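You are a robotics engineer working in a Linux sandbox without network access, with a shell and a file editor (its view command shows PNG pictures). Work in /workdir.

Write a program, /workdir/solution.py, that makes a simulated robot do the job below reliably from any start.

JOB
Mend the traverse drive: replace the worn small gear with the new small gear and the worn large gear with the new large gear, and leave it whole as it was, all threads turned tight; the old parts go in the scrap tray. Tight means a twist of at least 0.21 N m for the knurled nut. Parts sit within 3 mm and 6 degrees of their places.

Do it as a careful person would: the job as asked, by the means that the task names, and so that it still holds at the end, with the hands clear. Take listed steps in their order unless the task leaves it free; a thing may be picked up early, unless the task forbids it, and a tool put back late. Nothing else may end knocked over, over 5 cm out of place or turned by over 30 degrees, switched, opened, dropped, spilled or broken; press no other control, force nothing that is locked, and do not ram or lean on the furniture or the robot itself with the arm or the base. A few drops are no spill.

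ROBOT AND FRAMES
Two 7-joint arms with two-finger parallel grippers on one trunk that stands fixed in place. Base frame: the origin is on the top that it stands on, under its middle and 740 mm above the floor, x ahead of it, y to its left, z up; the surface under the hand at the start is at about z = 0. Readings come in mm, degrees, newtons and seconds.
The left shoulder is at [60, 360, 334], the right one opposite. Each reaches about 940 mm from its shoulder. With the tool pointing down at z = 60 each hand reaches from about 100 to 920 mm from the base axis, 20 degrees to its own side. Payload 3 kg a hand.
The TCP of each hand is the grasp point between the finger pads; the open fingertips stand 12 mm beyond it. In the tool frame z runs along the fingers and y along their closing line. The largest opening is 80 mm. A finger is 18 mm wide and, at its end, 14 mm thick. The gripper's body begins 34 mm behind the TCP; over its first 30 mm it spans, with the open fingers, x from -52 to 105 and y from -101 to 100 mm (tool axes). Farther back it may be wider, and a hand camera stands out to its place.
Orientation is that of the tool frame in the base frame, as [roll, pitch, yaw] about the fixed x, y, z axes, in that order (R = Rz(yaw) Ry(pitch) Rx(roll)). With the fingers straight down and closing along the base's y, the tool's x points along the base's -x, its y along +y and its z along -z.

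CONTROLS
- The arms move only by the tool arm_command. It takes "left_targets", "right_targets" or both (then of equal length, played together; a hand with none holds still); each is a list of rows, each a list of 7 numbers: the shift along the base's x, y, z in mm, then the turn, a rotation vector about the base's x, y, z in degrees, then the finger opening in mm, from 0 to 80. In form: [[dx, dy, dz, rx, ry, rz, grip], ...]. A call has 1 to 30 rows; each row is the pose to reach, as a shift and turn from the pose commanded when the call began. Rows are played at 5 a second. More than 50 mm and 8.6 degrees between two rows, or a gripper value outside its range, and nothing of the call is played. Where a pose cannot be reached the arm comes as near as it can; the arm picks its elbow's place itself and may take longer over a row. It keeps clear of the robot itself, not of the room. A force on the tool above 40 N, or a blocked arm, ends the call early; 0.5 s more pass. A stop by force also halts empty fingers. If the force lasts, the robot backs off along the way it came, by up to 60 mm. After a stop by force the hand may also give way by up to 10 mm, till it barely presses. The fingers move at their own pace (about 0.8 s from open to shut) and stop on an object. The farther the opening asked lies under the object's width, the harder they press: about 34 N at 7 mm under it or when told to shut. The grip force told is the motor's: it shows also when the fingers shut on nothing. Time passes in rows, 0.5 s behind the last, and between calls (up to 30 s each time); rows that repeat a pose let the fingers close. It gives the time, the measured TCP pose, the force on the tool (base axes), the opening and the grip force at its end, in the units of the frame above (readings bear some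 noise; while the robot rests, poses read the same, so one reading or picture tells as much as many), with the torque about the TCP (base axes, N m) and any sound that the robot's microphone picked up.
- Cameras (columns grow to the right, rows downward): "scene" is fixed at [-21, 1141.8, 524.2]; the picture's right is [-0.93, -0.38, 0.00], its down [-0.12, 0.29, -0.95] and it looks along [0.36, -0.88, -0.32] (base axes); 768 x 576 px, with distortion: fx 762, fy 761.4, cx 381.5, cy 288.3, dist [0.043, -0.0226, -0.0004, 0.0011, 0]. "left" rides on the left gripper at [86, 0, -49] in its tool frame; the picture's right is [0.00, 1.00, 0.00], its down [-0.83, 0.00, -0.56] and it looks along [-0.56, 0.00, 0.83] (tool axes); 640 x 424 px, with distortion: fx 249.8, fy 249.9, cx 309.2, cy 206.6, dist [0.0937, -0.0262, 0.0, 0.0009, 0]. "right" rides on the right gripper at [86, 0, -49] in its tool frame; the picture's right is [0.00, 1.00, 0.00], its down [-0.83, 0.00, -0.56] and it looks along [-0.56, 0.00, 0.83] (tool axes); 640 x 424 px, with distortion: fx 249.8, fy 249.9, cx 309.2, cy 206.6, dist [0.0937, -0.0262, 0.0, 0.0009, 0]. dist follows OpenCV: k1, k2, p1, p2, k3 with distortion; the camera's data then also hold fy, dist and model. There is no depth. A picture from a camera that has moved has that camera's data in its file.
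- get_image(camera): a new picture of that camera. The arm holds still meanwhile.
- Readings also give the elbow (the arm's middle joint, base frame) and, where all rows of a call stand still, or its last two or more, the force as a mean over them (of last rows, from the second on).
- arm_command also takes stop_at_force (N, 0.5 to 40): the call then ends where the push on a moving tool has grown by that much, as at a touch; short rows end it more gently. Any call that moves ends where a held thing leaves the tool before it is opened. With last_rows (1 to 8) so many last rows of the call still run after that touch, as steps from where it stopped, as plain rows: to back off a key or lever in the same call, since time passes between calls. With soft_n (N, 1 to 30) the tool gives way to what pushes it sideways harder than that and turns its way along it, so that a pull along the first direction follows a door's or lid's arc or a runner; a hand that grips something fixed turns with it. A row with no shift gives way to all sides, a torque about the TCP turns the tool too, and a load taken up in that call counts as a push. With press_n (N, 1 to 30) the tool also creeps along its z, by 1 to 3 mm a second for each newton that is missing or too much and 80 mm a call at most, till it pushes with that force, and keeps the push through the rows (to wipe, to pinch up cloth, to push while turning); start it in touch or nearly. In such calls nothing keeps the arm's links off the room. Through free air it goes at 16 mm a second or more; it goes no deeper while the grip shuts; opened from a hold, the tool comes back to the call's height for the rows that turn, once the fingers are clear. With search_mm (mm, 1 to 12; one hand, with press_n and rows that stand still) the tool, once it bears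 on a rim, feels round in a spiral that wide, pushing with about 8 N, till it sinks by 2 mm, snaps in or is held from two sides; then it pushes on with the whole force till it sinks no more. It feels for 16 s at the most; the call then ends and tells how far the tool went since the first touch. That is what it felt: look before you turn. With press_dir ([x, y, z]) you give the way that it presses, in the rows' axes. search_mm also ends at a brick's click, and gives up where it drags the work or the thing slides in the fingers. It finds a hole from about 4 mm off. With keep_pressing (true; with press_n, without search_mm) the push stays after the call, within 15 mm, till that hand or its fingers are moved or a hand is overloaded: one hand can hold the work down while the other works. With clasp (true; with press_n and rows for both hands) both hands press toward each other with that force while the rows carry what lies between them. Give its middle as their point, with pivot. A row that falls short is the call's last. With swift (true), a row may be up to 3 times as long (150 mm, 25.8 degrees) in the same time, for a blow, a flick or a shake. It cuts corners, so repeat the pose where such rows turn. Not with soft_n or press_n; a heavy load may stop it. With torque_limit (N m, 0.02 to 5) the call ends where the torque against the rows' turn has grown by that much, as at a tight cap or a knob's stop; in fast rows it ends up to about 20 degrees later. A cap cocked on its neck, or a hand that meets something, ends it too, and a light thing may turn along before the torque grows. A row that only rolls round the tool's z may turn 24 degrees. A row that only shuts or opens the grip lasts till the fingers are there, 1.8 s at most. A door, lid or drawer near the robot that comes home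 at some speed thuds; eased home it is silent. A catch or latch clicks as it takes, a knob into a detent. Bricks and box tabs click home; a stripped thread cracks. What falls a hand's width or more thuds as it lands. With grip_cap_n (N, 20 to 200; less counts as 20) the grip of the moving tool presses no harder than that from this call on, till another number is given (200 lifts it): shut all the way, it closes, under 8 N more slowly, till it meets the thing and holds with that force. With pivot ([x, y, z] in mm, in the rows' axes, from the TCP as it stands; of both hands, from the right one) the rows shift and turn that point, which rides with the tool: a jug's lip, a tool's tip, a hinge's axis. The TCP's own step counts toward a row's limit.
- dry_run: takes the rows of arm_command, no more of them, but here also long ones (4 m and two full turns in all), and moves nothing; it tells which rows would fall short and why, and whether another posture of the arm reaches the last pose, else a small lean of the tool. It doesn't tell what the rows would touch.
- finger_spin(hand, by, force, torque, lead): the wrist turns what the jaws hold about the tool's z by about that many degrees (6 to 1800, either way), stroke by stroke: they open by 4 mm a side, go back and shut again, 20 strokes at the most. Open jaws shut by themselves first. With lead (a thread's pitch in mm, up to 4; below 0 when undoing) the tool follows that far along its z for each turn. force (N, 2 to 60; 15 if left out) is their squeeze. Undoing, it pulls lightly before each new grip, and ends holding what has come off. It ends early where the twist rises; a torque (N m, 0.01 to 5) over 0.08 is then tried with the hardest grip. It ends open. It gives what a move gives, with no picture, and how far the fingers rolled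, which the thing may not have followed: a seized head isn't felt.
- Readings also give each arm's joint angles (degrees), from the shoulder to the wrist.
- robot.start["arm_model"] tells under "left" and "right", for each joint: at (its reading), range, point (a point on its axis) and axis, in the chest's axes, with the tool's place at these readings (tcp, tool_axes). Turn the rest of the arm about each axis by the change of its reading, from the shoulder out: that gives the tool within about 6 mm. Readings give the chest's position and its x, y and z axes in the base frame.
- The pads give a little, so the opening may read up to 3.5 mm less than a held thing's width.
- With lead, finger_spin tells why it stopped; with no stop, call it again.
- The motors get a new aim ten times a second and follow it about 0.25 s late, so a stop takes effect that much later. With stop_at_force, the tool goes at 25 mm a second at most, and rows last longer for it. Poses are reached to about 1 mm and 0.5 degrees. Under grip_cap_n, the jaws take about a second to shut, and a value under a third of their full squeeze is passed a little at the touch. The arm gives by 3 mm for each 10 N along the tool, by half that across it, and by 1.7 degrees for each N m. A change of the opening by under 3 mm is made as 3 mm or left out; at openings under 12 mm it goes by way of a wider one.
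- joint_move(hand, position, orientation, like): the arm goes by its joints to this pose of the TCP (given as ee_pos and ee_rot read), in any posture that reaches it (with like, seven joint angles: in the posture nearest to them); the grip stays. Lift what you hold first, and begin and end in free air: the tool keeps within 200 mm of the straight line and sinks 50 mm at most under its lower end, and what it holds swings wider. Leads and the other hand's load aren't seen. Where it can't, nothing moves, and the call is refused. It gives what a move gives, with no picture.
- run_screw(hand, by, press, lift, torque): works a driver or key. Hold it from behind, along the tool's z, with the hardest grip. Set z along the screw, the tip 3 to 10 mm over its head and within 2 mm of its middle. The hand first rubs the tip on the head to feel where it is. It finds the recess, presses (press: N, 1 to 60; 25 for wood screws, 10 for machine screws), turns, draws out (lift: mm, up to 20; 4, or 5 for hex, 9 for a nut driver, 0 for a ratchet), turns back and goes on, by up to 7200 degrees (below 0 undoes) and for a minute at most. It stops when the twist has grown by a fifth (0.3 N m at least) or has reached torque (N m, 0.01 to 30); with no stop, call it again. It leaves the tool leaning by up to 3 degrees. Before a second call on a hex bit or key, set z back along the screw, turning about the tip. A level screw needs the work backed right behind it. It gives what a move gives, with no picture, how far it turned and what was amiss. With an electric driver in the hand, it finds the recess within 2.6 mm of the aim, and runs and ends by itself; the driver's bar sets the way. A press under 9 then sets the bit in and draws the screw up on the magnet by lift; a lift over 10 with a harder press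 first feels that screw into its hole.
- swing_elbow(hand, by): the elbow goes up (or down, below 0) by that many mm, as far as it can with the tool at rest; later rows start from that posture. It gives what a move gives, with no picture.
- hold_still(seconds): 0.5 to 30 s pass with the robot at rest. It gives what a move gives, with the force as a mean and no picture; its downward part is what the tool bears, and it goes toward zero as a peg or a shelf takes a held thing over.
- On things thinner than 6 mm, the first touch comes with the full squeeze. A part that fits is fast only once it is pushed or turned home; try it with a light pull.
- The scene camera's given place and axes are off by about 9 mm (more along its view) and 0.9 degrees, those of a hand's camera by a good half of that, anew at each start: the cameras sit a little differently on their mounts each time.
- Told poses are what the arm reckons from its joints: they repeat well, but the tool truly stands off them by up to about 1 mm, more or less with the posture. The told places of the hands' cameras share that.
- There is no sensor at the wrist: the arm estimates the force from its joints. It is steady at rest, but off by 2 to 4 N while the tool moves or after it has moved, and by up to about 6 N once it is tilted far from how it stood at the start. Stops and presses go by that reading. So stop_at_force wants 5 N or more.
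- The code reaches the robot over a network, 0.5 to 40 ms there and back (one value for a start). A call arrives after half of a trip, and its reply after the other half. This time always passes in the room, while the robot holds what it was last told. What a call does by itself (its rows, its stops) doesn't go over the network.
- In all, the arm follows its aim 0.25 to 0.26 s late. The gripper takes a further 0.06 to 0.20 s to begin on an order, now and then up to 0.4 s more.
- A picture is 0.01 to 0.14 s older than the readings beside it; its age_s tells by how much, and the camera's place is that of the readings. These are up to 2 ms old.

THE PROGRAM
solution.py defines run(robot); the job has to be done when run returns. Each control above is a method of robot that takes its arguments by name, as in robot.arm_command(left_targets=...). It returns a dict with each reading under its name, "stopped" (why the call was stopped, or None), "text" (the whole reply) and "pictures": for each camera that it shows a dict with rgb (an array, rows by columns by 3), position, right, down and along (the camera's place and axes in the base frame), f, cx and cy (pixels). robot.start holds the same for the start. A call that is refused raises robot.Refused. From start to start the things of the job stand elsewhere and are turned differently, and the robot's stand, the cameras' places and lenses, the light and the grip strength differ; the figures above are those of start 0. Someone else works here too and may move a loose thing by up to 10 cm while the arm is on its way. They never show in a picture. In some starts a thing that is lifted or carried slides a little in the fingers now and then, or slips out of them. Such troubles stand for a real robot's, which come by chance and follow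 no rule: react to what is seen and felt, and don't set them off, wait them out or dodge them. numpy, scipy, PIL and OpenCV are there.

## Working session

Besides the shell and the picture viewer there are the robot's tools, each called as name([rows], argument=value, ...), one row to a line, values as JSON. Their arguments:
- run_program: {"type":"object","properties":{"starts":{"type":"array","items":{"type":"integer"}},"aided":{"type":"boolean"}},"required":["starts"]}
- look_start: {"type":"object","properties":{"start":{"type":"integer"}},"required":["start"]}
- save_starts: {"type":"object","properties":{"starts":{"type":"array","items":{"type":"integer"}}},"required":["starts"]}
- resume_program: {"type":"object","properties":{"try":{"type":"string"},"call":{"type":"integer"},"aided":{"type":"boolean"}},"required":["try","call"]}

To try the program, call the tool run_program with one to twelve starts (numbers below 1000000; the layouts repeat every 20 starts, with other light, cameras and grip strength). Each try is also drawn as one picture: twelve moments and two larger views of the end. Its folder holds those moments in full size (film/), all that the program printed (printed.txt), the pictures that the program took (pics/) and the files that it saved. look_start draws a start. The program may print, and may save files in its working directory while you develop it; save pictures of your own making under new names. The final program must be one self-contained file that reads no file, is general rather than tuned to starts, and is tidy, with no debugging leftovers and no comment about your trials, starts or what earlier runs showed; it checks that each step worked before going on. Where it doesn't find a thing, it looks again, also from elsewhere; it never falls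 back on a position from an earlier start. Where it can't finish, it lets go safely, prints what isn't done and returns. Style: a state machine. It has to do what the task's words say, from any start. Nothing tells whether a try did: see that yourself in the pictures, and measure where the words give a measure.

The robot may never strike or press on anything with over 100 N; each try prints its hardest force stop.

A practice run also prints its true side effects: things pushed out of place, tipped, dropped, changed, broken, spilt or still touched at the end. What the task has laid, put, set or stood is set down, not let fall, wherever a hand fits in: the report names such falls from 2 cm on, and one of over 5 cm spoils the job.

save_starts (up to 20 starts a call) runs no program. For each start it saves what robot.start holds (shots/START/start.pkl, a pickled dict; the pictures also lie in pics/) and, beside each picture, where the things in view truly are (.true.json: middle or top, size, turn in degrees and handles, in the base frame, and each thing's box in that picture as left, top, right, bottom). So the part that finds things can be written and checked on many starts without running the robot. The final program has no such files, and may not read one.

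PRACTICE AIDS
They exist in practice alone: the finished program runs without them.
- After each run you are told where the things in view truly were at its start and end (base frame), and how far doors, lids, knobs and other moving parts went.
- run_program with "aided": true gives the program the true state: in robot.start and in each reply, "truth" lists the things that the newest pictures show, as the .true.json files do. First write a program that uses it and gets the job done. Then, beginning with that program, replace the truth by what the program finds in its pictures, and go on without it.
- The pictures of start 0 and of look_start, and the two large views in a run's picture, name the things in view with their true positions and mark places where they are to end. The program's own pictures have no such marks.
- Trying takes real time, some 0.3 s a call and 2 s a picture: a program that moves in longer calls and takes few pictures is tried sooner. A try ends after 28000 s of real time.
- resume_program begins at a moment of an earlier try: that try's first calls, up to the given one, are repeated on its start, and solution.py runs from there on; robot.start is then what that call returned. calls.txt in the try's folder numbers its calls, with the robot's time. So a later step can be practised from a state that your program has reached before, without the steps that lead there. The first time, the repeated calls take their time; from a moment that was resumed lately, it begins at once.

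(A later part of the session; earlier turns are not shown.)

run_program(starts=[103,104,105,106,107,108,109,110,111,112,113,114], aided=true)

```text
start 103: the program ran to its end; ended at 2268 s after 1136 calls; force stops 0; side effects: none; picture: runs/025_start103/film.png
truly, at the start (base frame, mm): small gear middle [125.0, 217.0, 12.0], turned -50.0 degrees; large gear middle [256.0, 260.0, 12.0], turned 73.0 degrees; shaft bridge middle [220.0, 20.0, 57.0], turned -90.0 degrees; knurled nut middle [220.0, 114.0, 59.0], turned -90.0 degrees; knurled nut middle [220.0, -74.0, 59.0], turned -90.0 degrees; worn small gear middle [220.0, 32.0, 30.0], turned -90.0 degrees; worn large gear middle [220.0, -15.0, 30.0], turned -90.0 degrees; scrap tray top [270.0, -320.0, 4.0], turned -90.0 degrees; spares board middle [384.0, 283.0, 12.0], turned -53.0 degrees; leaflet middle [489.0, -79.0, 133.0], turned -87.0 degrees
truly, at the end (base frame, mm): small gear middle [220.0, 32.0, 30.0], turned 110.0 degrees; large gear middle [220.0, -14.0, 30.0], turned 144.0 degrees; shaft bridge middle [220.0, 20.0, 57.0], turned -90.0 degrees; knurled nut middle [220.0, 114.0, 60.0], turned -49.0 degrees; knurled nut middle [220.0, -74.0, 59.0], turned -21.0 degrees; worn small gear middle [311.0, -288.0, 16.0], turned -99.0 degrees; worn large gear middle [323.0, -336.0, 16.0], turned -61.0 degrees; scrap tray top [270.0, -320.0, 4.0], turned -90.0 degrees
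Held up: the bridge slipped out of the fingers.
Held up: the bridge is not home.
Held up: the new small gear is held awkwardly and has to be taken anew.
Held up: the new small gear slipped out of the fingers.
Held up: the new small gear is held awkwardly and has to be taken anew.
Held up: the new small gear is held awkwardly and has to be taken anew.
Held up: the bridge is held awkwardly and has to be taken anew.
Held up: the bridge slipped out of the fingers.
Held up: the bridge is held awkwardly and has to be taken anew.
Held up: the nut at the pinion's end slipped out of the fingers.
Held up: the nut at the pinion's end is not on its seat.
Held up: the nut at the pinion's end has tipped over.
Held up: the nut at the pinion's end is held awkwardly and has to be taken anew.
Held up: the nut at the pinion's end is held awkwardly and has to be taken anew.
Held up: the nut at the pinion's end is held awkwardly and has to be taken anew.
Held up: the nut at the pinion's end is held awkwardly and has to be taken anew.
Held up: the nut at the pinion's end is held awkwardly and has to be taken anew.
Held up: the nut at the pinion's end is held awkwardly and has to be taken anew.
Held up: the nut at the pinion's end is held awkwardly and has to be taken anew.
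Held up: the nut at the pinion's end is held awkwardly and has to be taken anew.
Held up: the nut at the pinion's end is held awkwardly and has to be taken anew.
Held up: the nut at the far end is no longer where it was.
Held up: the nut at the far end slipped out of the fingers.
The drive is mended.

start 104: the program ran to its end; ended at 1428 s after 683 calls; force stops 0; side effects: none; picture: runs/025_start104/film.png
truly, at the start (base frame, mm): brass pinion middle [320.0, 66.0, 30.0], turned -90.0 degrees; small gear middle [249.0, 124.0, 12.0], turned -116.0 degrees; large gear middle [364.0, 432.0, 12.0], turned -37.0 degrees; shaft bridge middle [320.0, 20.0, 57.0], turned -90.0 degrees; knurled nut middle [320.0, 114.0, 59.0], turned -90.0 degrees; knurled nut middle [320.0, -74.0, 59.0], turned -90.0 degrees; worn small gear middle [320.0, 32.0, 30.0], turned -90.0 degrees; worn large gear middle [320.0, -15.0, 30.0], turned -90.0 degrees; leaflet middle [690.0, -2.0, 133.0], turned -94.0 degrees; spares board middle [280.0, 355.0, 12.0], turned -92.0 degrees; scrap tray middle [370.0, -320.0, 18.0], turned -90.0 degrees
truly, at the end (base frame, mm): brass pinion middle [320.0, 66.0, 30.0], turned -78.0 degrees; small gear middle [249.0, 124.0, 12.0], turned -116.0 degrees; large gear middle [364.0, 432.0, 12.0], turned -37.0 degrees; shaft bridge middle [420.0, -60.0, 13.0], turned -90.0 degrees; knurled nut middle [461.0, 105.0, 8.0], turned -84.0 degrees; knurled nut middle [479.0, 59.0, 8.0], turned 62.0 degrees; worn small gear middle [318.0, 11.0, 39.0], turned 6.0 degrees; worn large gear middle [320.0, -15.0, 30.0], turned -87.0 degrees; scrap tray top [370.0, -320.0, 4.0], turned -90.0 degrees
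Held up: the nut at the far end slipped out of the fingers.
Held up: the nut at the far end is not on its seat.
Held up: the nut at the far end has tipped over.
Held up: the bridge slipped out of the fingers.
Held up: the worn small gear slipped out of the fingers.
Held up: the worn small gear is not where it seemed to be.
Held up: the worn small gear is not in sight.
Held up: the worn small gear is not in sight.
Held up: the worn small gear is not where it seemed to be.
Held up: the worn small gear is not in sight.
Held up: the worn small gear is not where it seemed to be.
Held up: the worn small gear is not in sight.
Held up: the worn small gear is not where it seemed to be.
Held up: the worn small gear is not in sight.
Held up: the worn small gear is not where it seemed to be.
Held up: the worn small gear is not in sight.
Held up: the worn small gear is not where it seemed to be.
Held up: the worn small gear is not in sight.
Held up: the worn small gear is not where it seemed to be.
Not done: the worn small gear is not in the scrap tray.
Not done: the worn large gear is not in the scrap tray.
Not done: the new small gear is not fitted.
Not done: the new large gear is not fitted.
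Not done: the bridge is not fitted.
Not done: the nut at the pinion's end is not fitted.
Not done: the nut at the far end is not fitted.

start 105: the program ran to its end; ended at 1774 s after 785 calls; force stops 0; side effects: none; picture: runs/025_start105/film.png
truly, at the start (base frame, mm): small gear middle [261.0, 174.0, 12.0], turned -137.0 degrees; large gear middle [272.0, 287.0, 24.0], turned 81.0 degrees; shaft bridge middle [220.0, 20.0, 57.0], turned -90.0 degrees; knurled nut middle [220.0, 114.0, 59.0], turned -90.0 degrees; knurled nut middle [220.0, -74.0, 59.0], turned -90.0 degrees; worn small gear middle [220.0, 32.0, 30.0], turned -90.0 degrees; worn large gear middle [220.0, -15.0, 30.0], turned -90.0 degrees; scrap tray top [270.0, -320.0, 4.0], turned -90.0 degrees; leaflet middle [504.0, 36.0, 133.0], turned -82.0 degrees; spares board middle [252.0, 334.0, 12.0], turned -102.0 degrees
truly, at the end (base frame, mm): brass pinion middle [220.0, 66.0, 30.0], turned -74.0 degrees; small gear middle [220.0, 32.0, 30.0], turned -153.0 degrees; large gear middle [220.0, -14.0, 30.0], turned -54.0 degrees; shaft bridge middle [220.0, 20.0, 57.0], turned -90.0 degrees; knurled nut middle [220.0, 114.0, 60.0], turned 1.0 degrees; knurled nut middle [220.0, -74.0, 59.0], turned 156.0 degrees; worn small gear middle [310.0, -288.0, 16.0], turned -102.0 degrees; worn large gear middle [322.0, -336.0, 16.0], turned 151.0 degrees; scrap tray top [270.0, -320.0, 4.0], turned -90.0 degrees
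Held up: the nut at the pinion's end slipped out of the fingers.
Held up: the nut at the pinion's end is held awkwardly and has to be taken anew.
Held up: the bridge slipped out of the fingers.
Held up: the worn large gear slipped out of the fingers.
Held up: the bridge slipped out of the fingers.
Held up: the bridge is not on its seat.
Held up: the nut at the far end slipped out of the fingers.
Held up: the nut at the far end is not on its seat.
Held up: the nut at the far end has tipped over.
Held up: the nut at the far end has tipped over.
The drive is mended.

start 106: the program ran to its end; ended at 1607 s after 649 calls; force stops 1, the hardest at 40 N; side effects: none; picture: runs/025_start106/film.png
truly, at the start (base frame, mm): brass pinion middle [320.0, 16.0, 30.0], turned -90.0 degrees; small gear middle [234.0, 256.0, 12.0], turned -49.0 degrees; large gear middle [462.0, 76.0, 12.0], turned 170.0 degrees; shaft bridge middle [320.0, -30.0, 57.0], turned -90.0 degrees; knurled nut middle [320.0, 64.0, 59.0], turned -90.0 degrees; knurled nut middle [320.0, -124.0, 59.0], turned -90.0 degrees; worn small gear middle [320.0, -18.0, 30.0], turned -90.0 degrees; worn large gear middle [320.0, -65.0, 30.0], turned -90.0 degrees; scrap tray top [370.0, -370.0, 4.0], turned -90.0 degrees; leaflet middle [637.0, -76.0, 133.0], turned -93.0 degrees; spares board middle [370.0, 250.0, 12.0], turned -90.0 degrees; scrap tray middle [370.0, -370.0, 18.0], turned -90.0 degrees
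truly, at the end (base frame, mm): brass pinion middle [320.0, 16.0, 30.0], turned -133.0 degrees; small gear middle [320.0, -18.0, 30.0], turned -40.0 degrees; large gear middle [320.0, -64.0, 30.0], turned 36.0 degrees; shaft bridge middle [321.0, -31.0, 57.0], turned -90.0 degrees; knurled nut middle [320.0, 64.0, 60.0], turned -7.0 degrees; knurled nut middle [320.0, -124.0, 59.0], turned 105.0 degrees; worn small gear middle [422.0, -356.0, 16.0], turned -37.0 degrees; worn large gear middle [396.0, -402.0, 16.0], turned -98.0 degrees; scrap tray top [370.0, -370.0, 4.0], turned -90.0 degrees
Held up: the nut at the pinion's end slipped out of the fingers.
Held up: the nut at the pinion's end is not on its seat.
Held up: the bridge slipped out of the fingers.
Held up: the worn small gear slipped out of the fingers.
Held up: the new small gear is held awkwardly and has to be taken anew.
Held up: the new small gear slipped out of the fingers.
Held up: the new small gear is held awkwardly and has to be taken anew.
Held up: the bridge slipped out of the fingers.
The drive is mended.

start 107: the program ran to its end; ended at 1350 s after 633 calls; force stops 0; side effects: none; picture: runs/025_start107/film.png
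truly, at the start (base frame, mm): brass pinion middle [320.0, 116.0, 30.0], turned -90.0 degrees; small gear middle [238.0, 268.0, 21.0], turned 166.0 degrees; large gear middle [369.0, 294.0, 23.0], turned 1.0 degrees; shaft bridge middle [320.0, 70.0, 57.0], turned -90.0 degrees; knurled nut middle [320.0, 164.0, 59.0], turned -90.0 degrees; knurled nut middle [320.0, -24.0, 59.0], turned -90.0 degrees; worn small gear middle [320.0, 82.0, 30.0], turned -90.0 degrees; worn large gear middle [320.0, 35.0, 30.0], turned -90.0 degrees; scrap tray top [370.0, -270.0, 4.0], turned -90.0 degrees; leaflet middle [603.0, 4.0, 133.0], turned -83.0 degrees; spares board middle [274.0, 315.0, 12.0], turned -124.0 degrees
truly, at the end (base frame, mm): brass pinion middle [320.0, 116.0, 30.0], turned -90.0 degrees; shaft bridge middle [219.0, 20.0, 13.0], turned -90.0 degrees; knurled nut middle [421.0, 200.0, 8.0], turned -40.0 degrees; knurled nut middle [321.0, -100.0, 8.0], turned 136.0 degrees; worn small gear middle [393.0, -240.0, 26.0], turned -178.0 degrees; worn large gear middle [320.0, 35.0, 30.0], turned -94.0 degrees; scrap tray top [370.0, -270.0, 4.0], turned -90.0 degrees
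Held up: the nut at the far end slipped out of the fingers.
Held up: the nut at the far end is not on its seat.
Held up: the nut at the pinion's end slipped out of the fingers.
Held up: the bridge slipped out of the fingers.
Held up: the worn small gear slipped out of the fingers.
Held up: the worn small gear has tipped over.
Held up: the worn small gear is not where it seemed to be.
Held up: the worn small gear is not in sight.
Held up: the worn small gear is not where it seemed to be.
Held up: the worn small gear is not in sight.
Held up: the worn small gear is not where it seemed to be.
Held up: the worn small gear is not in sight.
Held up: the worn small gear is not where it seemed to be.
Held up: the worn small gear is not in sight.
Held up: the worn small gear is not where it seemed to be.
Held up: the worn small gear is not in sight.
Held up: the worn small gear is not where it seemed to be.
Held up: the worn small gear is not in sight.
Held up: the worn small gear is not where it seemed to be.
Not done: the worn small gear is not in the scrap tray.
Not done: the worn large gear is not in the scrap tray.
Not done: the new small gear is not fitted.
Not done: the new large gear is not fitted.
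Not done: the bridge is not fitted.
Not done: the nut at the pinion's end is not fitted.
Not done: the nut at the far end is not fitted.

start 108: the program ran to its end; ended at 2214 s after 1187 calls; force stops 0; side effects: none; picture: runs/025_start108/film.png
truly, at the start (base frame, mm): small gear middle [141.0, 177.0, 12.0], turned -33.0 degrees; large gear middle [266.0, 225.0, 24.0], turned 100.0 degrees; shaft bridge middle [220.0, -80.0, 57.0], turned -90.0 degrees; knurled nut middle [220.0, 14.0, 59.0], turned -90.0 degrees; knurled nut middle [220.0, -174.0, 59.0], turned -90.0 degrees; worn small gear middle [220.0, -68.0, 30.0], turned -90.0 degrees; worn large gear middle [220.0, -115.0, 30.0], turned -90.0 degrees; scrap tray top [270.0, -420.0, 4.0], turned -90.0 degrees; leaflet middle [515.0, -67.0, 133.0], turned -89.0 degrees; spares board middle [277.0, 198.0, 12.0], turned -85.0 degrees; scrap tray middle [270.0, -420.0, 18.0], turned -90.0 degrees
truly, at the end (base frame, mm): brass pinion middle [220.0, -34.0, 30.0], turned -71.0 degrees; small gear middle [220.0, -69.0, 30.0], turned -83.0 degrees; large gear middle [220.0, -115.0, 30.0], turned -96.0 degrees; shaft bridge middle [250.0, -1.0, 27.0], turned -5.0 degrees; knurled nut middle [319.0, -1.0, 8.0], turned -76.0 degrees; knurled nut middle [360.0, -80.0, 8.0], turned -164.0 degrees; worn small gear middle [324.0, -388.0, 16.0], turned -136.0 degrees; worn large gear middle [273.0, -387.0, 16.0], turned 25.0 degrees; scrap tray top [270.0, -420.0, 4.0], turned -90.0 degrees; scrap tray middle [270.0, -420.0, 18.0], turned -90.0 degrees
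Held up: the nut at the far end slipped out of the fingers.
Held up: the nut at the far end is no longer where it was.
Held up: the bridge slipped out of the fingers.
Held up: the worn small gear slipped out of the fingers.
Held up: the new small gear slipped out of the fingers.
Held up: the new small gear is not on its seat.
Held up: the new small gear has tipped over.
Held up: the new small gear has tipped over.
Held up: the new small gear has tipped over.
Held up: the new small gear has tipped over.
Held up: the new small gear has tipped over.
Held up: the new small gear has tipped over.
Held up: the new small gear has tipped over.
Held up: the new small gear has tipped over.
Held up: the new small gear has tipped over.
Held up: the new small gear has tipped over.
Held up: the new small gear has tipped over.
Held up: the left arm was stopped: stopped in row 4 (left hand): the held thing left the tool; the commanded pose is now the measured one.
Held up: the bridge slipped out of the fingers.
Held up: the bridge slipped out of the fingers.
Held up: the bridge is not on its seat.
Held up: the bridge is not in sight.
Held up: the bridge is not in sight.
Held up: the bridge is not in sight.
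Held up: the bridge is not in sight.
Held up: the bridge is not in sight.
Held up: the bridge is not in sight.
Held up: the bridge is not in sight.
Held up: the bridge is not in sight.
Held up: the bridge is not in sight.
Held up: the bridge is not in sight.
Held up: the bridge is not in sight.
Held up: the bridge is not in sight.
Not done: the bridge is not fitted.
Not done: the nut at the pinion's end is not fitted.
Not done: the nut at the far end is not fitted.

start 109: the program ran to its end; ended at 1104 s after 530 calls; force stops 0; side effects: none; picture: runs/025_start109/film.png
truly, at the start (base frame, mm): brass pinion middle [320.0, 116.0, 30.0], turned -90.0 degrees; small gear middle [190.0, 388.0, 12.0], turned -120.0 degrees; large gear middle [405.0, 191.0, 12.0], turned 147.0 degrees; shaft bridge middle [320.0, 70.0, 57.0], turned -90.0 degrees; knurled nut middle [320.0, 164.0, 59.0], turned -90.0 degrees; knurled nut middle [320.0, -24.0, 59.0], turned -90.0 degrees; worn small gear middle [320.0, 82.0, 30.0], turned -90.0 degrees; worn large gear middle [320.0, 35.0, 30.0], turned -90.0 degrees; scrap tray top [370.0, -270.0, 4.0], turned -90.0 degrees; scrap tray middle [370.0, -270.0, 18.0], turned -90.0 degrees; leaflet middle [615.0, 83.0, 133.0], turned -78.0 degrees; spares board middle [261.0, 322.0, 12.0], turned -84.0 degrees
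truly, at the end (base frame, mm): brass pinion middle [320.0, 116.0, 30.0], turned -82.0 degrees; small gear middle [320.0, 82.0, 30.0], turned -171.0 degrees; large gear middle [356.0, 271.0, 16.0], turned -69.0 degrees; shaft bridge middle [220.0, 40.0, 13.0], turned -90.0 degrees; knurled nut middle [421.0, 103.0, 8.0], turned -138.0 degrees; knurled nut middle [433.0, -1.0, 8.0], turned 169.0 degrees; worn small gear middle [408.0, -238.0, 16.0], turned -89.0 degrees; worn large gear middle [409.0, -303.0, 16.0], turned -92.0 degrees; scrap tray top [370.0, -270.0, 4.0], turned -90.0 degrees
Held up: the nut at the far end slipped out of the fingers.
Held up: the bridge slipped out of the fingers.
Held up: the worn small gear slipped out of the fingers.
Held up: the worn small gear is not home.
Held up: the new small gear is held awkwardly and has to be taken anew.
Held up: the new large gear slipped out of the fingers.
Held up: the new large gear is not on its seat.
Held up: the new large gear has tipped over.
Held up: the right arm was stopped: stopped in row 11 (right hand): the held thing left the tool; the commanded pose is now the measured one.
Held up: the new large gear met something on the way down.
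Held up: the place for the new large gear is not as it was.
Held up: the new large gear met something on the way down.
Held up: the new large gear met something on the way down.
Held up: the new large gear met something on the way down.
Held up: the new large gear met something on the way down.
Held up: the new large gear met something on the way down.
Held up: the place for the new large gear is not as it was.
Held up: the place for the new large gear is not as it was.
Held up: the place for the new large gear is not as it was.
Held up: the new large gear slipped out of the fingers.
Not done: the new large gear is not fitted.
Not done: the bridge is not fitted.
Not done: the nut at the pinion's end is not fitted.
Not done: the nut at the far end is not fitted.

start 110: the program ran to its end; ended at 1012 s after 371 calls; force stops 0; side effects: none; picture: runs/025_start110/film.png
truly, at the start (base frame, mm): small gear middle [350.0, 158.0, 12.0], turned -54.0 degrees; large gear middle [123.0, 46.0, 12.0], turned 45.0 degrees; shaft bridge middle [220.0, 20.0, 57.0], turned -90.0 degrees; knurled nut middle [220.0, 114.0, 59.0], turned -90.0 degrees; knurled nut middle [220.0, -74.0, 59.0], turned -90.0 degrees; worn small gear middle [220.0, 32.0, 30.0], turned -90.0 degrees; worn large gear middle [220.0, -15.0, 30.0], turned -90.0 degrees; scrap tray top [270.0, -320.0, 4.0], turned -90.0 degrees; leaflet middle [584.0, -24.0, 133.0], turned -86.0 degrees
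truly, at the end (base frame, mm): brass pinion middle [220.0, 66.0, 30.0], turned -90.0 degrees; small gear middle [350.0, 158.0, 12.0], turned -54.0 degrees; large gear middle [123.0, 46.0, 12.0], turned 45.0 degrees; shaft bridge middle [305.0, 17.0, 16.0], turned -93.0 degrees; knurled nut middle [382.0, 96.0, 8.0], turned -28.0 degrees; knurled nut middle [358.0, -40.0, 8.0], turned 102.0 degrees; worn small gear middle [220.0, 32.0, 30.0], turned -90.0 degrees; worn large gear middle [220.0, -15.0, 30.0], turned -91.0 degrees; scrap tray top [270.0, -320.0, 4.0], turned -90.0 degrees
Held up: the bridge slipped out of the fingers.
Held up: the bridge is not in sight.
Held up: the bridge is not in sight.
Held up: the bridge is not in sight.
Held up: the bridge is not in sight.
Held up: the bridge is not in sight.
Held up: the bridge is not in sight.
Held up: the bridge is not in sight.
Held up: the bridge is not in sight.
Held up: the bridge is not in sight.
Held up: the bridge is not in sight.
Held up: the bridge is not in sight.
Held up: the bridge is not in sight.
Held up: the bridge is not in sight.
Held up: the bridge is not in sight.
Not done: the bridge is not taken off.
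Not done: the worn small gear is not in the scrap tray.
Not done: the worn large gear is not in the scrap tray.
Not done: the new small gear is not fitted.
Not done: the new large gear is not fitted.
Not done: the bridge is not fitted.
Not done: the nut at the pinion's end is not fitted.
Not done: the nut at the far end is not fitted.

start 111: the program ran to its end; ended at 1796 s after 765 calls; force stops 0; side effects: none; picture: runs/025_start111/film.png
truly, at the start (base frame, mm): small gear middle [220.0, 345.0, 24.0], turned -114.0 degrees; large gear middle [421.0, 210.0, 12.0], turned 81.0 degrees; shaft bridge middle [270.0, 20.0, 57.0], turned -90.0 degrees; knurled nut middle [270.0, 114.0, 59.0], turned -90.0 degrees; knurled nut middle [270.0, -74.0, 59.0], turned -90.0 degrees; worn small gear middle [270.0, 32.0, 30.0], turned -90.0 degrees; worn large gear middle [270.0, -15.0, 30.0], turned -90.0 degrees; scrap tray top [320.0, -320.0, 4.0], turned -90.0 degrees; leaflet middle [597.0, -126.0, 133.0], turned -73.0 degrees; scrap tray middle [320.0, -320.0, 18.0], turned -90.0 degrees
truly, at the end (base frame, mm): brass pinion middle [270.0, 66.0, 30.0], turned -74.0 degrees; small gear middle [270.0, 32.0, 30.0], turned -99.0 degrees; large gear middle [270.0, -14.0, 30.0], turned 96.0 degrees; shaft bridge middle [270.0, 20.0, 57.0], turned -90.0 degrees; knurled nut middle [270.0, 114.0, 60.0], turned -45.0 degrees; knurled nut middle [270.0, -74.0, 59.0], turned 129.0 degrees; worn small gear middle [333.0, -289.0, 16.0], turned -103.0 degrees; worn large gear middle [359.0, -336.0, 16.0], turned -85.0 degrees; scrap tray top [320.0, -320.0, 4.0], turned -90.0 degrees
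Held up: the nut at the pinion's end slipped out of the fingers.
Held up: the nut at the pinion's end is not on its seat.
Held up: the bridge slipped out of the fingers.
Held up: the new small gear is held awkwardly and has to be taken anew.
Held up: the bridge slipped out of the fingers.
Held up: the bridge is not on its seat.
Held up: the nut at the pinion's end slipped out of the fingers.
Held up: the nut at the pinion's end is not on its seat.
Held up: the nut at the pinion's end has tipped over.
Held up: the nut at the far end slipped out of the fingers.
Held up: the nut at the far end is not on its seat.
Held up: the nut at the far end is not where it seemed to be.
Held up: the nut at the far end has tipped over.
The drive is mended.

start 112: the program ran to its end; ended at 751 s after 375 calls; force stops 0; side effects: none; picture: runs/025_start112/film.png
truly, at the start (base frame, mm): small gear middle [355.0, 77.0, 12.0], turned 88.0 degrees; large gear middle [236.0, 302.0, 24.0], turned -77.0 degrees; shaft bridge middle [270.0, 70.0, 57.0], turned -90.0 degrees; knurled nut middle [270.0, 164.0, 59.0], turned -90.0 degrees; knurled nut middle [270.0, -24.0, 59.0], turned -90.0 degrees; worn small gear middle [270.0, 82.0, 30.0], turned -90.0 degrees; worn large gear middle [270.0, 35.0, 30.0], turned -90.0 degrees; scrap tray top [320.0, -270.0, 4.0], turned -90.0 degrees; leaflet middle [676.0, 165.0, 133.0], turned -89.0 degrees; spares board middle [321.0, 309.0, 12.0], turned -95.0 degrees
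truly, at the end (base frame, mm): brass pinion middle [270.0, 116.0, 30.0], turned -90.0 degrees; small gear middle [355.0, 77.0, 12.0], turned 88.0 degrees; large gear middle [236.0, 302.0, 24.0], turned -77.0 degrees; shaft bridge middle [270.0, 70.0, 57.0], turned -90.0 degrees; knurled nut middle [270.0, 164.0, 59.0], turned -90.0 degrees; knurled nut middle [288.0, -6.0, 22.0], turned 178.0 degrees; worn small gear middle [270.0, 82.0, 30.0], turned -89.0 degrees; worn large gear middle [270.0, 36.0, 30.0], turned -92.0 degrees; scrap tray top [320.0, -270.0, 4.0], turned -90.0 degrees; dished disc middle [320.0, -997.0, 25.0], turned -90.0 degrees
Held up: the nut at the far end slipped out of the fingers.
Held up: the nut at the far end is not on its seat.
Held up: the nut at the far end is not where it seemed to be.
Held up: the nut at the far end is not in sight.
Held up: the nut at the far end is not where it seemed to be.
Held up: the nut at the far end is not in sight.
Held up: the nut at the far end is not where it seemed to be.
Held up: the nut at the far end is not in sight.
Held up: the nut at the far end is not where it seemed to be.
Held up: the nut at the far end is not in sight.
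Held up: the nut at the far end is not where it seemed to be.
Held up: the nut at the far end is not in sight.
Held up: the nut at the far end is not where it seemed to be.
Held up: the nut at the far end is not in sight.
Held up: the nut at the far end is not where it seemed to be.
Not done: the nut at the far end is not taken off.
Not done: the nut at the pinion's end is not taken off.
Not done: the bridge is not taken off.
Not done: the worn small gear is not in the scrap tray.
Not done: the worn large gear is not in the scrap tray.
Not done: the new small gear is not fitted.
Not done: the new large gear is not fitted.
Not done: the bridge is not fitted.
Not done: the nut at the pinion's end is not fitted.
Not done: the nut at the far end is not fitted.

start 113: the program ran to its end; ended at 2225 s after 973 calls; force stops 0; side effects: none; picture: runs/025_start113/film.png
truly, at the start (base frame, mm): brass pinion middle [270.0, 16.0, 30.0], turned -90.0 degrees; small gear middle [347.0, 96.0, 12.0], turned -44.0 degrees; large gear middle [436.0, 132.0, 12.0], turned -132.0 degrees; shaft bridge middle [270.0, -30.0, 57.0], turned -90.0 degrees; knurled nut middle [270.0, 64.0, 59.0], turned -90.0 degrees; knurled nut middle [270.0, -124.0, 59.0], turned -90.0 degrees; worn small gear middle [270.0, -18.0, 30.0], turned -90.0 degrees; worn large gear middle [270.0, -65.0, 30.0], turned -90.0 degrees; scrap tray top [320.0, -370.0, 4.0], turned -90.0 degrees; leaflet middle [538.0, -187.0, 133.0], turned -87.0 degrees; scrap tray middle [320.0, -370.0, 18.0], turned -90.0 degrees
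truly, at the end (base frame, mm): brass pinion middle [270.0, 16.0, 30.0], turned -114.0 degrees; small gear middle [270.0, -18.0, 30.0], turned 14.0 degrees; large gear middle [270.0, -64.0, 30.0], turned -98.0 degrees; shaft bridge middle [270.0, -30.0, 57.0], turned -90.0 degrees; knurled nut middle [270.0, 64.0, 60.0], turned -24.0 degrees; knurled nut middle [270.0, -124.0, 59.0], turned 75.0 degrees; worn small gear middle [345.0, -337.0, 16.0], turned -76.0 degrees; worn large gear middle [357.0, -383.0, 16.0], turned -143.0 degrees; scrap tray top [320.0, -370.0, 4.0], turned -90.0 degrees
Held up: the nut at the far end slipped out of the fingers.
Held up: the nut at the far end is not on its seat.
Held up: the nut at the far end is held awkwardly and has to be taken anew.
Held up: the nut at the pinion's end slipped out of the fingers.
Held up: the bridge slipped out of the fingers.
Held up: the new small gear slipped out of the fingers.
Held up: the bridge slipped out of the fingers.
Held up: the nut at the pinion's end is held awkwardly and has to be taken anew.
Held up: the nut at the pinion's end is held awkwardly and has to be taken anew.
Held up: the nut at the pinion's end is held awkwardly and has to be taken anew.
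Held up: the nut at the pinion's end is held awkwardly and has to be taken anew.
Held up: the nut at the pinion's end is held awkwardly and has to be taken anew.
Held up: the nut at the far end is held awkwardly and has to be taken anew.
Held up: the nut at the far end is held awkwardly and has to be taken anew.
Held up: the nut at the far end is held awkwardly and has to be taken anew.
Held up: the nut at the far end is held awkwardly and has to be taken anew.
Held up: the nut at the far end is held awkwardly and has to be taken anew.
Held up: the nut at the far end is held awkwardly and has to be taken anew.
Held up: the nut at the far end is held awkwardly and has to be taken anew.
Held up: the nut at the far end is held awkwardly and has to be taken anew.
Held up: the nut at the far end is held awkwardly and has to be taken anew.
Held up: the nut at the far end is no longer where it was.
The drive is mended.

start 114: the program ran to its end; ended at 1510 s after 567 calls; force stops 0; side effects: none; picture: runs/025_start114/film.png
truly, at the start (base frame, mm): brass pinion middle [320.0, 66.0, 30.0], turned -90.0 degrees; small gear middle [477.0, 194.0, 12.0], turned 111.0 degrees; large gear middle [378.0, 184.0, 12.0], turned 40.0 degrees; shaft bridge middle [320.0, 20.0, 57.0], turned -90.0 degrees; knurled nut middle [320.0, 114.0, 59.0], turned -90.0 degrees; knurled nut middle [320.0, -74.0, 59.0], turned -90.0 degrees; worn small gear middle [320.0, 32.0, 30.0], turned -90.0 degrees; worn large gear middle [320.0, -14.0, 30.0], turned -90.0 degrees; scrap tray top [370.0, -320.0, 4.0], turned -90.0 degrees; leaflet middle [624.0, 26.0, 133.0], turned -91.0 degrees; scrap tray middle [370.0, -320.0, 18.0], turned -90.0 degrees; spares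 board middle [370.0, 300.0, 12.0], turned -90.0 degrees
truly, at the end (base frame, mm): brass pinion middle [320.0, 66.0, 30.0], turned -92.0 degrees; small gear middle [320.0, 32.0, 30.0], turned 131.0 degrees; large gear middle [320.0, -14.0, 30.0], turned 71.0 degrees; shaft bridge middle [320.0, 21.0, 57.0], turned -90.0 degrees; knurled nut middle [320.0, -74.0, 59.0], turned 46.0 degrees; worn small gear middle [410.0, -289.0, 16.0], turned -66.0 degrees; worn large gear middle [409.0, -353.0, 16.0], turned -95.0 degrees; scrap tray top [370.0, -320.0, 4.0], turned -90.0 degrees
Held up: the bridge slipped out of the fingers.
Held up: the worn small gear slipped out of the fingers.
Held up: the new small gear slipped out of the fingers.
Held up: the bridge is no longer where it was.
Held up: the bridge slipped out of the fingers.
Held up: the bridge is not on its seat.
Held up: the nut at the far end slipped out of the fingers.
The drive is mended.
```

```bash
cd /workdir && grep -v "dry short" runs/025_start113/log.txt | awk '/STATE FIND nut at the pinion/{c++} c>=2' | head -70 | cut -c1-190
```

```text
[1103 c442] STATE FIND nut at the pinion's end
[1104 c443]    arm_co l 1  (380.3,20.3,61.8 h29.7 t14.7) F [0.3, -1.5, 0.2] w 60.1 q [51, 18, -4, 141, -39, 20, -66]
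[1106 c445]    arm_co l 5  (378.5,17.6,106.5 h30.1 t10.3) F [0.7, -0.5, 0.6] w 60.1 q [45, 11, 1, 144, -25, 24, -79]
[1106 c446]   view 76
[1106 c446]   sight v76 [('(380.5,19.4,-1.2 h-0.0 t0.2)', 1.0), ('(380.6,-120.3,-1.3 h-0.0 t0.4)', 0.93)]
[1106 c446]   part (380.5,19.4,-1.2 h-0.0 t0.2)
[1106 c446] STATE PICK_UP nut at the pinion's end
[1110 c447]    arm_co l 1  (378.4,17.6,106.4 h30.1 t10.3) F [0.6, -0.6, 0.6] w 45.0 q [45, 11, 1, 144, -25, 24, -79]
[1117 c449]    arm_co l 30  (380.7,19.7,100.0 h180.1 t15.1) F [0.1, -1.7, 0.8] w 45.0 q [49, 15, -4, 135, 18, 41, 29]
[1118 c450]    arm_co l 4  (379.6,19.1,60.7 h180.1 t15.0) F [-0.3, 0.0, 2.8] w 45.0 q [51, 21, -5, 134, 21, 36, 26]
[1118 c451]   view 77
[1118 c451]   fit v77 4 (380.5,19.4,-1.2 h-0.0 t0.0) -> (380.8,19.7,-0.5 h-0.0 t0.0) d [0.28, 0.26, 0.65] r [0.0, 0.0, 0.0] s 0.98
[1119 c452]    arm_co l 2  (381.4,19.0,60.9 h180.1 t15.0) F [-0.6, 0.2, 2.5] w 45.0 q [51, 21, -5, 134, 21, 36, 26]
[1120 c453]    arm_co l 2  (380.8,20.1,60.7 h180.1 t15.0) F [0.3, 0.1, 3.0] w 45.0 q [50, 21, -5, 134, 21, 36, 26]
[1121 c454]    arm_co l 2  (380.7,20.1,60.6 h179.6 t15.0) F [0.4, 0.0, 3.0] w 45.0 q [50, 21, -5, 134, 21, 36, 26]
[1125 c455]    arm_co l 18 {'stop_at_force': 8} (380.8,19.4,17.3 h180.1 t15.0) F [1.7, -0.6, 1.0] w 45.0 q [49, 28, -3, 132, 24, 32, 24]
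[1127 c456]    arm_co l 1  (380.8,19.5,17.3 h180.1 t15.0) F [1.8, -0.5, 1.2] w 28.4 q [49, 28, -3, 132, 24, 32, 24]
[1128 c457]    arm_co l 2  (380.8,19.5,17.3 h180.1 t15.0) F [1.8, -0.5, 1.1] w 28.4 q [49, 28, -3, 132, 24, 32, 24]
[1129 c458]    arm_co l 6  (380.9,19.7,46.3 h180.1 t15.0) F [0.5, -0.6, -1.3] w 28.4 q [50, 23, -4, 134, 22, 35, 26]
[1129 c459]   view 78
[1129 c459]   best v78 (-4.5,-0.0,16.7 h180.1 t15.0) d [-0.07, -0.01, -0.01] r [-0.0, 0.1, -0.0] s 0.76
[1129 c459] PRINT Held up: the nut at the pinion's end is held awkwardly and has to be taken anew.
[1129 c459] STATE PUT_ASIDE nut at the pinion's end
[1129 c460]   view 79
[1129 c460]   best v79 (-4.5,-0.0,16.7 h180.1 t15.0) d [-0.05, 0.0, -0.04] r [0.0, 0.1, -0.0] s 0.73
[1134 c462]    arm_co l 6  (380.1,19.4,52.9 h180.1 t15.0) F [1.3, -0.9, 0.9] w 28.4 q [50, 22, -4, 134, 21, 35, 26]
[1134 c463]   view 80
[1134 c463]   best v80 (-4.5,-0.0,16.7 h180.1 t15.0) d [-0.12, -0.03, 0.49] r [-0.0, 0.1, -0.0] s 0.73
[1136 c464]    arm_co l 2  (379.3,20.3,52.9 h180.1 t14.3) F [1.0, -0.7, 1.7] w 28.4 q [50, 22, -4, 135, 21, 34, 26]
[1136 c465]    arm_co l 2  (380.3,20.6,52.7 h180.1 t15.0) F [0.5, -1.5, 1.2] w 28.4 q [50, 22, -4, 134, 21, 35, 26]
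[1137 c466]    arm_co l 2  (380.0,19.3,52.5 h179.6 t15.0) F [0.8, -0.6, 0.7] w 28.4 q [50, 22, -4, 134, 21, 35, 26]
[1143 c467]    arm_co l 23 {'stop_at_force': 6} (380.6,20.0,17.0 h180.1 t15.0) F [0.0, -2.1, 1.0] w 28.4 q [48, 28, -3, 132, 23, 31, 24] stopped in row 23 (left hand): the force on the tool 
[1144 c468]    arm_co l 2 {'stop_at_force': 6} (380.6,20.0,16.9 h180.1 t15.0) F [0.0, -2.0, 0.4] w 28.4 q [48, 28, -3, 133, 23, 31, 24] stopped in row 2 (left hand): the force on the tool ch
[1145 c469]    arm_co l 1  (380.5,20.0,16.9 h180.1 t15.0) F [0.1, -1.9, 0.5] w 44.6 q [48, 28, -3, 133, 23, 31, 24]
[1146 c470]    arm_co l 1  (380.5,20.0,16.9 h180.1 t15.0) F [-0.1, -1.9, 0.3] w 44.6 q [48, 28, -3, 133, 23, 31, 24]
[1148 c471]    arm_co l 9  (380.5,20.4,61.8 h180.1 t15.0) F [0.2, -0.9, -0.9] w 44.6 q [49, 21, -4, 134, 20, 36, 27]
[1148 c472]   view 81
[1148 c472]   part (380.6,20.0,0.0 h0.0 t0.0)
[1148 c472] STATE FIND nut at the pinion's end
[1149 c473]    arm_co l 1  (380.5,20.4,61.7 h180.1 t15.0) F [0.1, -0.9, -0.9] w 60.5 q [49, 21, -4, 134, 20, 36, 27]
[1151 c475]    arm_co l 5  (382.8,19.3,106.8 h180.2 t9.8) F [0.8, 0.7, -1.0] w 60.5 q [51, 13, -6, 138, 14, 35, 33]
[1151 c476]   view 82
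[1151 c476]   sight v82 [('(380.8,-118.7,0.5 h0.1 t0.9)', 0.97), ('(380.8,19.9,-0.5 h0.0 t0.8)', 0.88)]
[1151 c476]   part (380.8,19.9,-0.5 h0.0 t0.8)
[1151 c476] STATE PICK_UP nut at the pinion's end
[1156 c477]    arm_co l 1  (382.7,19.2,106.8 h180.1 t9.8) F [0.7, 0.8, -1.0] w 44.6 q [51, 13, -6, 138, 14, 35, 33]
[1158 c479]    arm_co l 8  (381.9,19.5,65.2 h150.0 t0.7) F [1.2, -0.4, 0.9] w 44.6 q [51, 18, -4, 142, 3, 20, 14]
[1158 c480]   view 83
[1158 c480]   fit v83 4 (380.8,19.9,-0.5 h0.0 t0.0) -> (380.4,20.2,-0.1 h0.0 t0.0) d [-0.36, 0.27, 0.31] r [0.0, 0.0, 0.0] s 1.00
[1159 c481]    arm_co l 2  (380.5,20.3,65.5 h150.0 t0.2) F [1.5, -0.7, 0.8] w 44.6 q [51, 18, -4, 142, 3, 19, 14]
[1160 c482]    arm_co l 2  (380.5,20.3,65.4 h150.0 t0.2) F [1.5, -0.6, 0.9] w 44.6 q [51, 18, -4, 142, 3, 19, 14]
[1164 c483]    arm_co l 18 {'stop_at_force': 8} (380.2,20.0,20.5 h150.0 t0.3) F [0.7, -1.1, 2.0] w 44.6 q [49, 25, -2, 141, 4, 12, 13]
[1166 c484]    arm_co l 1  (380.2,20.0,20.8 h150.0 t0.3) F [0.7, -1.1, 1.9] w 28.1 q [49, 25, -2, 141, 4, 12, 13]
[1167 c485]    arm_co l 2  (380.2,20.0,20.8 h150.0 t0.3) F [0.7, -1.2, 1.9] w 28.1 q [49, 25, -2, 141, 4, 12, 13]
[1168 c486]    arm_co l 6  (379.9,20.7,50.8 h150.0 t0.3) F [-0.6, 0.0, -0.3] w 28.1 q [50, 20, -3, 142, 4, 16, 13]
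[1168 c487]   view 84
[1168 c487]   best v84 (0.0,0.0,20.8 h150.0 t0.3) d [-0.4, 0.19, 0.06] r [-0.0, 0.0, -0.0] s 0.78
[1168 c487] PRINT Held up: the nut at the pinion's end is held awkwardly and has to be taken anew.
[1168 c487] STATE PUT_ASIDE nut at the pinion's end
[1168 c488]   view 85
[1168 c488]   best v85 (0.0,0.0,20.8 h150.0 t0.3) d [-0.43, 0.19, 0.19] r [-0.0, 0.0, -0.0] s 0.78
[1174 c490]    arm_co l 6  (380.3,19.9,56.5 h150.0 t0.3) F [-0.4, -0.4, -0.6] w 28.1 q [50, 19, -3, 142, 3, 17, 14]
[1174 c491]   view 86
[1174 c491]   best v86 (0.0,0.0,20.8 h150.0 t0.3) d [-0.25, -0.01, -0.02] r [0.0, -0.1, -0.0] s 0.76
[1175 c492]    arm_co l 2  (378.7,20.3,56.5 h150.0 t0.3) F [1.6, -0.7, -0.5] w 28.1 q [50, 19, -3, 143, 3, 17, 14]
[1176 c493]    arm_co l 2  (380.2,19.9,56.0 h150.0 t0.3) F [0.2, -0.3, 0.0] w 28.1 q [50, 19, -3, 142, 3, 17, 14]
[1177 c494]    arm_co l 2  (380.2,19.9,56.1 h150.0 t0.3) F [0.2, -0.3, -0.1] w 28.1 q [50, 19, -3, 142, 3, 17, 14]
[1182 c495]    arm_co l 24 {'stop_at_force': 6} (379.4,20.2,20.7 h150.0 t0.3) F [-0.2, -0.5, 1.3] w 28.1 q [51, 25, -3, 141, 6, 12, 12] stopped in row 24 (left hand): the force on the tool c
[1183 c496]    arm_co l 3 {'stop_at_force': 6} (379.5,20.1,20.7 h150.0 t0.3) F [0.1, -0.5, 1.6] w 28.1 q [51, 25, -3, 141, 6, 12, 12] stopped in row 3 (left hand): the force on the tool chan
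[1184 c497]    arm_co l 1  (379.5,20.1,20.7 h150.0 t0.3) F [0.1, -0.5, 1.4] w 45.0 q [51, 25, -3, 141, 6, 12, 12]
```

```bash
cd /workdir && awk '/STATE FIND nut at the pinion/{c++} c>=1' runs/025_start113/log.txt | grep -n "STATE\|PRINT" | sed -n 1,60p | cut -c1-100 | tail -32; awk '/\[10[6-9][0-9] c4[12][0-9]\]/' runs/025_start113/log.txt | cut -c1-220 | head -30
```

```text
288:[1552 c641] STATE FIND nut at the far end
294:[1555 c645] STATE PICK_UP nut at the far end
312:[1588 c662] PRINT Held up: the nut at the far end is held awkwardly and has to be taken anew.
313:[1588 c662] STATE PUT_ASIDE nut at the far end
326:[1606 c672] STATE FIND nut at the far end
332:[1609 c676] STATE PICK_UP nut at the far end
347:[1633 c689] PRINT Held up: the nut at the far end is held awkwardly and has to be taken anew.
348:[1633 c689] STATE PUT_ASIDE nut at the far end
364:[1652 c702] STATE FIND nut at the far end
370:[1655 c706] STATE PICK_UP nut at the far end
384:[1674 c718] PRINT Held up: the nut at the far end is held awkwardly and has to be taken anew.
385:[1674 c718] STATE PUT_ASIDE nut at the far end
399:[1692 c729] STATE FIND nut at the far end
405:[1695 c733] STATE PICK_UP nut at the far end
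424:[1730 c751] PRINT Held up: the nut at the far end is held awkwardly and has to be taken anew.
425:[1730 c751] STATE PUT_ASIDE nut at the far end
438:[1747 c761] STATE FIND nut at the far end
444:[1751 c765] STATE PICK_UP nut at the far end
459:[1776 c778] PRINT Held up: the nut at the far end is held awkwardly and has to be taken anew.
460:[1776 c778] STATE PUT_ASIDE nut at the far end
476:[1796 c791] STATE FIND nut at the far end
482:[1799 c795] STATE PICK_UP nut at the far end
496:[1818 c807] PRINT Held up: the nut at the far end is held awkwardly and has to be taken anew.
497:[1818 c807] STATE PUT_ASIDE nut at the far end
513:[1839 c820] STATE FIND nut at the far end
519:[1842 c824] STATE PICK_UP nut at the far end
537:[1875 c841] PRINT Held up: the nut at the far end is held awkwardly and has to be taken anew.
538:[1875 c841] STATE PUT_ASIDE nut at the far end
554:[1894 c854] STATE FIND nut at the far end
560:[1898 c858] STATE PICK_UP nut at the far end
574:[1921 c870] PRINT Held up: the nut at the far end is held awkwardly and has to be taken anew.
575:[1921 c870] STATE PUT_ASIDE nut at the far end
[1062 c410]    arm_co l 1  (270.9,-41.5,97.9 h0.4 t0.4) F [-1.4, -1.1, 0.5] w 35.6 q [42, 12, 18, 145, -9, 23, -110]
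[1064 c412]    arm_co l 2  (271.0,-41.5,99.8 h0.4 t0.4) F [-0.6, -1.2, 0.1] w 35.6 q [41, 11, 18, 145, -9, 23, -110]
[1064 c412] STATE CHECK_SEAT bridge
[1064 c413]   view 69
[1064 c413]   fit v69 12 (270.9,-30.0,0.0 h0.1 t0.0) -> (270.9,-30.1,0.0 h0.1 t0.0) d [-0.04, -0.1, 0.0] r [0.0, 0.0, 0.0] s 0.22
[1064 c413]   best v69 (270.9,-30.0,44.0 h0.1 t0.0) d [0.04, 0.05, -0.29] r [0.0, 0.0, 0.0] s 0.86
[1064 c413] STATE FIND nut at the pinion's end
[1065 c414]    arm_co l 1  (271.0,-41.5,99.7 h0.4 t0.4) F [-0.5, -1.3, 0.0] w 59.8 q [42, 11, 18, 145, -9, 23, -110]
[1067 c416]    arm_co l 5  (376.8,20.4,106.4 h-0.3 t9.9) F [-1.5, -1.1, 0.3] w 59.8 q [42, 10, 3, 147, -26, 16, -109]
[1067 c417]   view 70
[1067 c417]   sight v70 [('(381.7,-118.6,0.4 h-0.1 t0.7)', 0.98), ('(381.9,20.0,-0.5 h-0.0 t0.9)', 0.92)]
[1067 c417]   part (381.9,20.0,-0.5 h-0.0 t0.9)
[1067 c417] STATE PICK_UP nut at the pinion's end
[1071 c418]    arm_co l 1  (376.7,20.2,106.4 h-0.3 t9.9) F [-1.5, -1.2, 0.2] w 44.6 q [42, 10, 3, 147, -26, 16, -109]
[1073 c420]    arm_co l 9  (381.4,19.9,60.8 h29.9 t16.3) F [0.1, -1.5, 3.7] w 44.6 q [52, 19, -6, 141, -42, 20, -62]
[1073 c421]   view 71
[1073 c421]   fit v71 4 (381.9,20.0,-0.5 h-0.0 t0.0) -> (381.8,19.8,-0.1 h-0.0 t0.0) d [-0.14, -0.14, 0.43] r [0.0, 0.0, 0.0] s 1.00
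[1074 c422]    arm_co l 2  (381.5,19.9,61.0 h30.4 t14.9) F [0.2, -1.6, 2.8] w 44.6 q [51, 19, -5, 141, -40, 20, -65]
[1075 c423]    arm_co l 2  (382.1,19.1,61.1 h29.9 t14.9) F [0.7, -1.4, 2.1] w 44.6 q [51, 19, -5, 141, -40, 20, -65]
[1076 c424]    arm_co l 2  (381.6,20.0,60.8 h29.9 t14.9) F [1.1, -2.1, 2.1] w 44.6 q [51, 19, -5, 141, -40, 20, -65]
[1080 c425]    arm_co l 18 {'stop_at_force': 8} (382.1,19.6,16.9 h29.9 t15.0) F [1.4, -0.7, 1.8] w 44.6 q [53, 27, -7, 138, -44, 16, -60]
[1082 c426]    arm_co l 1  (382.1,19.6,16.9 h29.9 t15.0) F [1.5, -0.6, 2.0] w 29.2 q [53, 27, -7, 138, -44, 16, -60]
[1083 c427]    arm_co l 2  (382.1,19.6,16.9 h29.9 t15.0) F [1.6, -0.4, 1.9] w 29.2 q [53, 27, -7, 138, -44, 15, -60]
[1084 c428]    arm_co l 6  (381.9,20.2,46.7 h29.9 t15.0) F [-0.5, -1.0, -0.7] w 29.2 q [51, 21, -5, 140, -41, 19, -63]
[1084 c429]   view 72
[1084 c429]   best v72 (-4.5,0.1,16.3 h29.0 t15.0) d [-0.29, 0.41, 0.31] r [-0.0, -0.1, 0.0] s 0.78
[1084 c429] PRINT Held up: the nut at the pinion's end is held awkwardly and has to be taken anew.
[1084 c429] STATE PUT_ASIDE nut at the pinion's end
```

```bash
cd /workdir && grep "bench" runs/025_start113/log.txt | cut -c1-260; grep "bench" runs/025_start103/log.txt | cut -c1-260; grep -A1 "STATE PICK_UP\|  part" runs/025_start103/log.txt | grep "  part" | cut -c1-70 | tail -32
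```

```text
[36 c21]   bench (269.5,-32.3,0.0 h1.1 t0.0) (322.5,-370.0,0.0 h-0.4 t0.0) (314.3,254.1,0.0 h1.1 t0.0) (445.8,-187.4,0.0 h2.3 t0.0) None None [([0.0, 0.0, 0.0], None), ([0.0, 0.0, 0.0], None)]
[54 c33]   bench (269.9,-29.9,0.0 h-0.1 t0.0) (322.5,-370.0,0.0 h-0.4 t0.0) (314.3,254.1,0.0 h1.1 t0.0) (445.8,-187.4,0.0 h2.3 t0.0) None None [([0.0, 0.0, 0.0], None), ([-0.5, -0.1, -1.7], '(269.9,-29.9,0.0 h-0.1 t0.0)')]
[78 c50]   bench (270.9,-30.0,0.0 h0.1 t0.0) (321.0,-370.0,0.0 h-0.2 t0.0) (319.4,249.7,0.0 h0.0 t0.0) (443.9,-183.6,0.0 h1.0 t0.0) (348.3,96.2,0.9 h-0.0 t0.5) (434.3,130.2,9.2 h-0.0 t0.8) [([-2.2, -1.1, 17.2], '(270.9,-30.0,0.0 h0.1 t0.0)'), ([-0.5, -0.1, -1.
[36 c22]   bench (213.8,21.2,0.0 h0.0 t0.0) (263.1,-317.4,0.0 h-0.5 t0.0) (379.8,280.0,0.0 h36.7 t0.0) (386.2,-81.1,0.0 h2.3 t0.0) None None [([0.0, 0.0, 0.0], None), ([0.0, 0.0, 0.0], None)]
[52 c34]   bench (220.5,19.7,0.0 h-0.0 t0.0) (263.1,-317.4,0.0 h-0.5 t0.0) (379.8,280.0,0.0 h36.7 t0.0) (386.2,-81.1,0.0 h2.3 t0.0) None None [([0.0, 0.0, 0.0], None), ([-0.7, 2.5, 5.3], '(220.5,19.7,0.0 h-0.0 t0.0)')]
[77 c51]   bench (219.7,19.8,0.0 h0.0 t0.0) (271.0,-320.2,0.0 h-0.1 t0.0) (383.6,282.9,0.0 h36.7 t0.0) (392.8,-78.0,0.0 h1.7 t0.0) (126.5,215.8,2.5 h-0.0 t1.0) (256.5,257.0,5.2 h-0.0 t0.9) [([0.9, 4.3, 1.3], '(219.7,19.8,0.0 h0.0 t0.0)'), ([-0.7, 2.5, 5.3], '(
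[1031 c502]   part (318.8,380.6,0.6 h-59.6 t0.2)
[1060 c531]   part (318.6,380.6,0.3 h-59.7 t1.0)
[1092 c561]   part (420.4,439.8,0.0 h-60.0 t0.0)
[1096 c565]   part (420.5,439.6,0.5 h-60.0 t0.9)
[1132 c592]   part (318.9,140.2,-1.2 h-0.0 t0.8)
[1183 c627]   part (223.7,425.8,16.1 h-70.1 t82.9)
[1203 c641]   part (222.1,405.4,16.3 h67.2 t85.9)
[1250 c678]   part (436.6,202.8,0.0 h0.0 t0.0)
[1252 c682]   part (434.2,208.5,4.2 h0.2 t7.6)
[1267 c692]   part (434.2,203.3,-0.3 h0.0 t1.8)
[1310 c718]   part (459.9,199.8,0.0 h0.0 t0.0)
[1312 c722]   part (459.9,200.6,0.8 h0.0 t1.3)
[1347 c747]   part (460.1,200.2,0.0 h0.0 t0.0)
[1350 c751]   part (460.1,201.9,1.2 h-0.1 t2.0)
[1383 c776]   part (460.4,199.5,0.0 h0.0 t0.0)
[1386 c780]   part (460.3,199.6,0.8 h-0.0 t1.7)
[1419 c805]   part (460.2,200.4,0.0 h0.0 t0.0)
[1422 c809]   part (459.3,200.5,0.8 h0.0 t1.3)
[1454 c831]   part (460.0,199.8,0.0 h0.0 t0.0)
[1456 c835]   part (459.8,201.1,1.0 h0.1 t2.0)
[1490 c860]   part (459.9,200.2,0.0 h0.0 t0.0)
[1493 c864]   part (459.8,202.0,1.5 h-0.1 t2.4)
[1527 c889]   part (460.1,200.1,0.0 h0.0 t0.0)
[1530 c893]   part (459.5,201.3,1.2 h0.2 t3.0)
[1564 c918]   part (460.2,200.1,0.0 h0.0 t0.0)
[1567 c922]   part (460.0,200.4,0.6 h0.0 t1.3)
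[1624 c954]   part (279.9,200.4,0.0 h0.0 t0.0)
[1627 c958]   part (281.0,199.4,-0.7 h-0.0 t1.0)
[1898 c1013]   part (320.9,-120.4,-1.1 h0.0 t0.4)
[1947 c1040]   part (282.9,-185.7,0.9 h-0.0 t1.9)
[1998 c1069]   part (255.9,-143.2,20.3 h100.3 t15.1)
[2010 c1078]   part (258.2,-145.1,-0.3 h0.0 t0.5)
```

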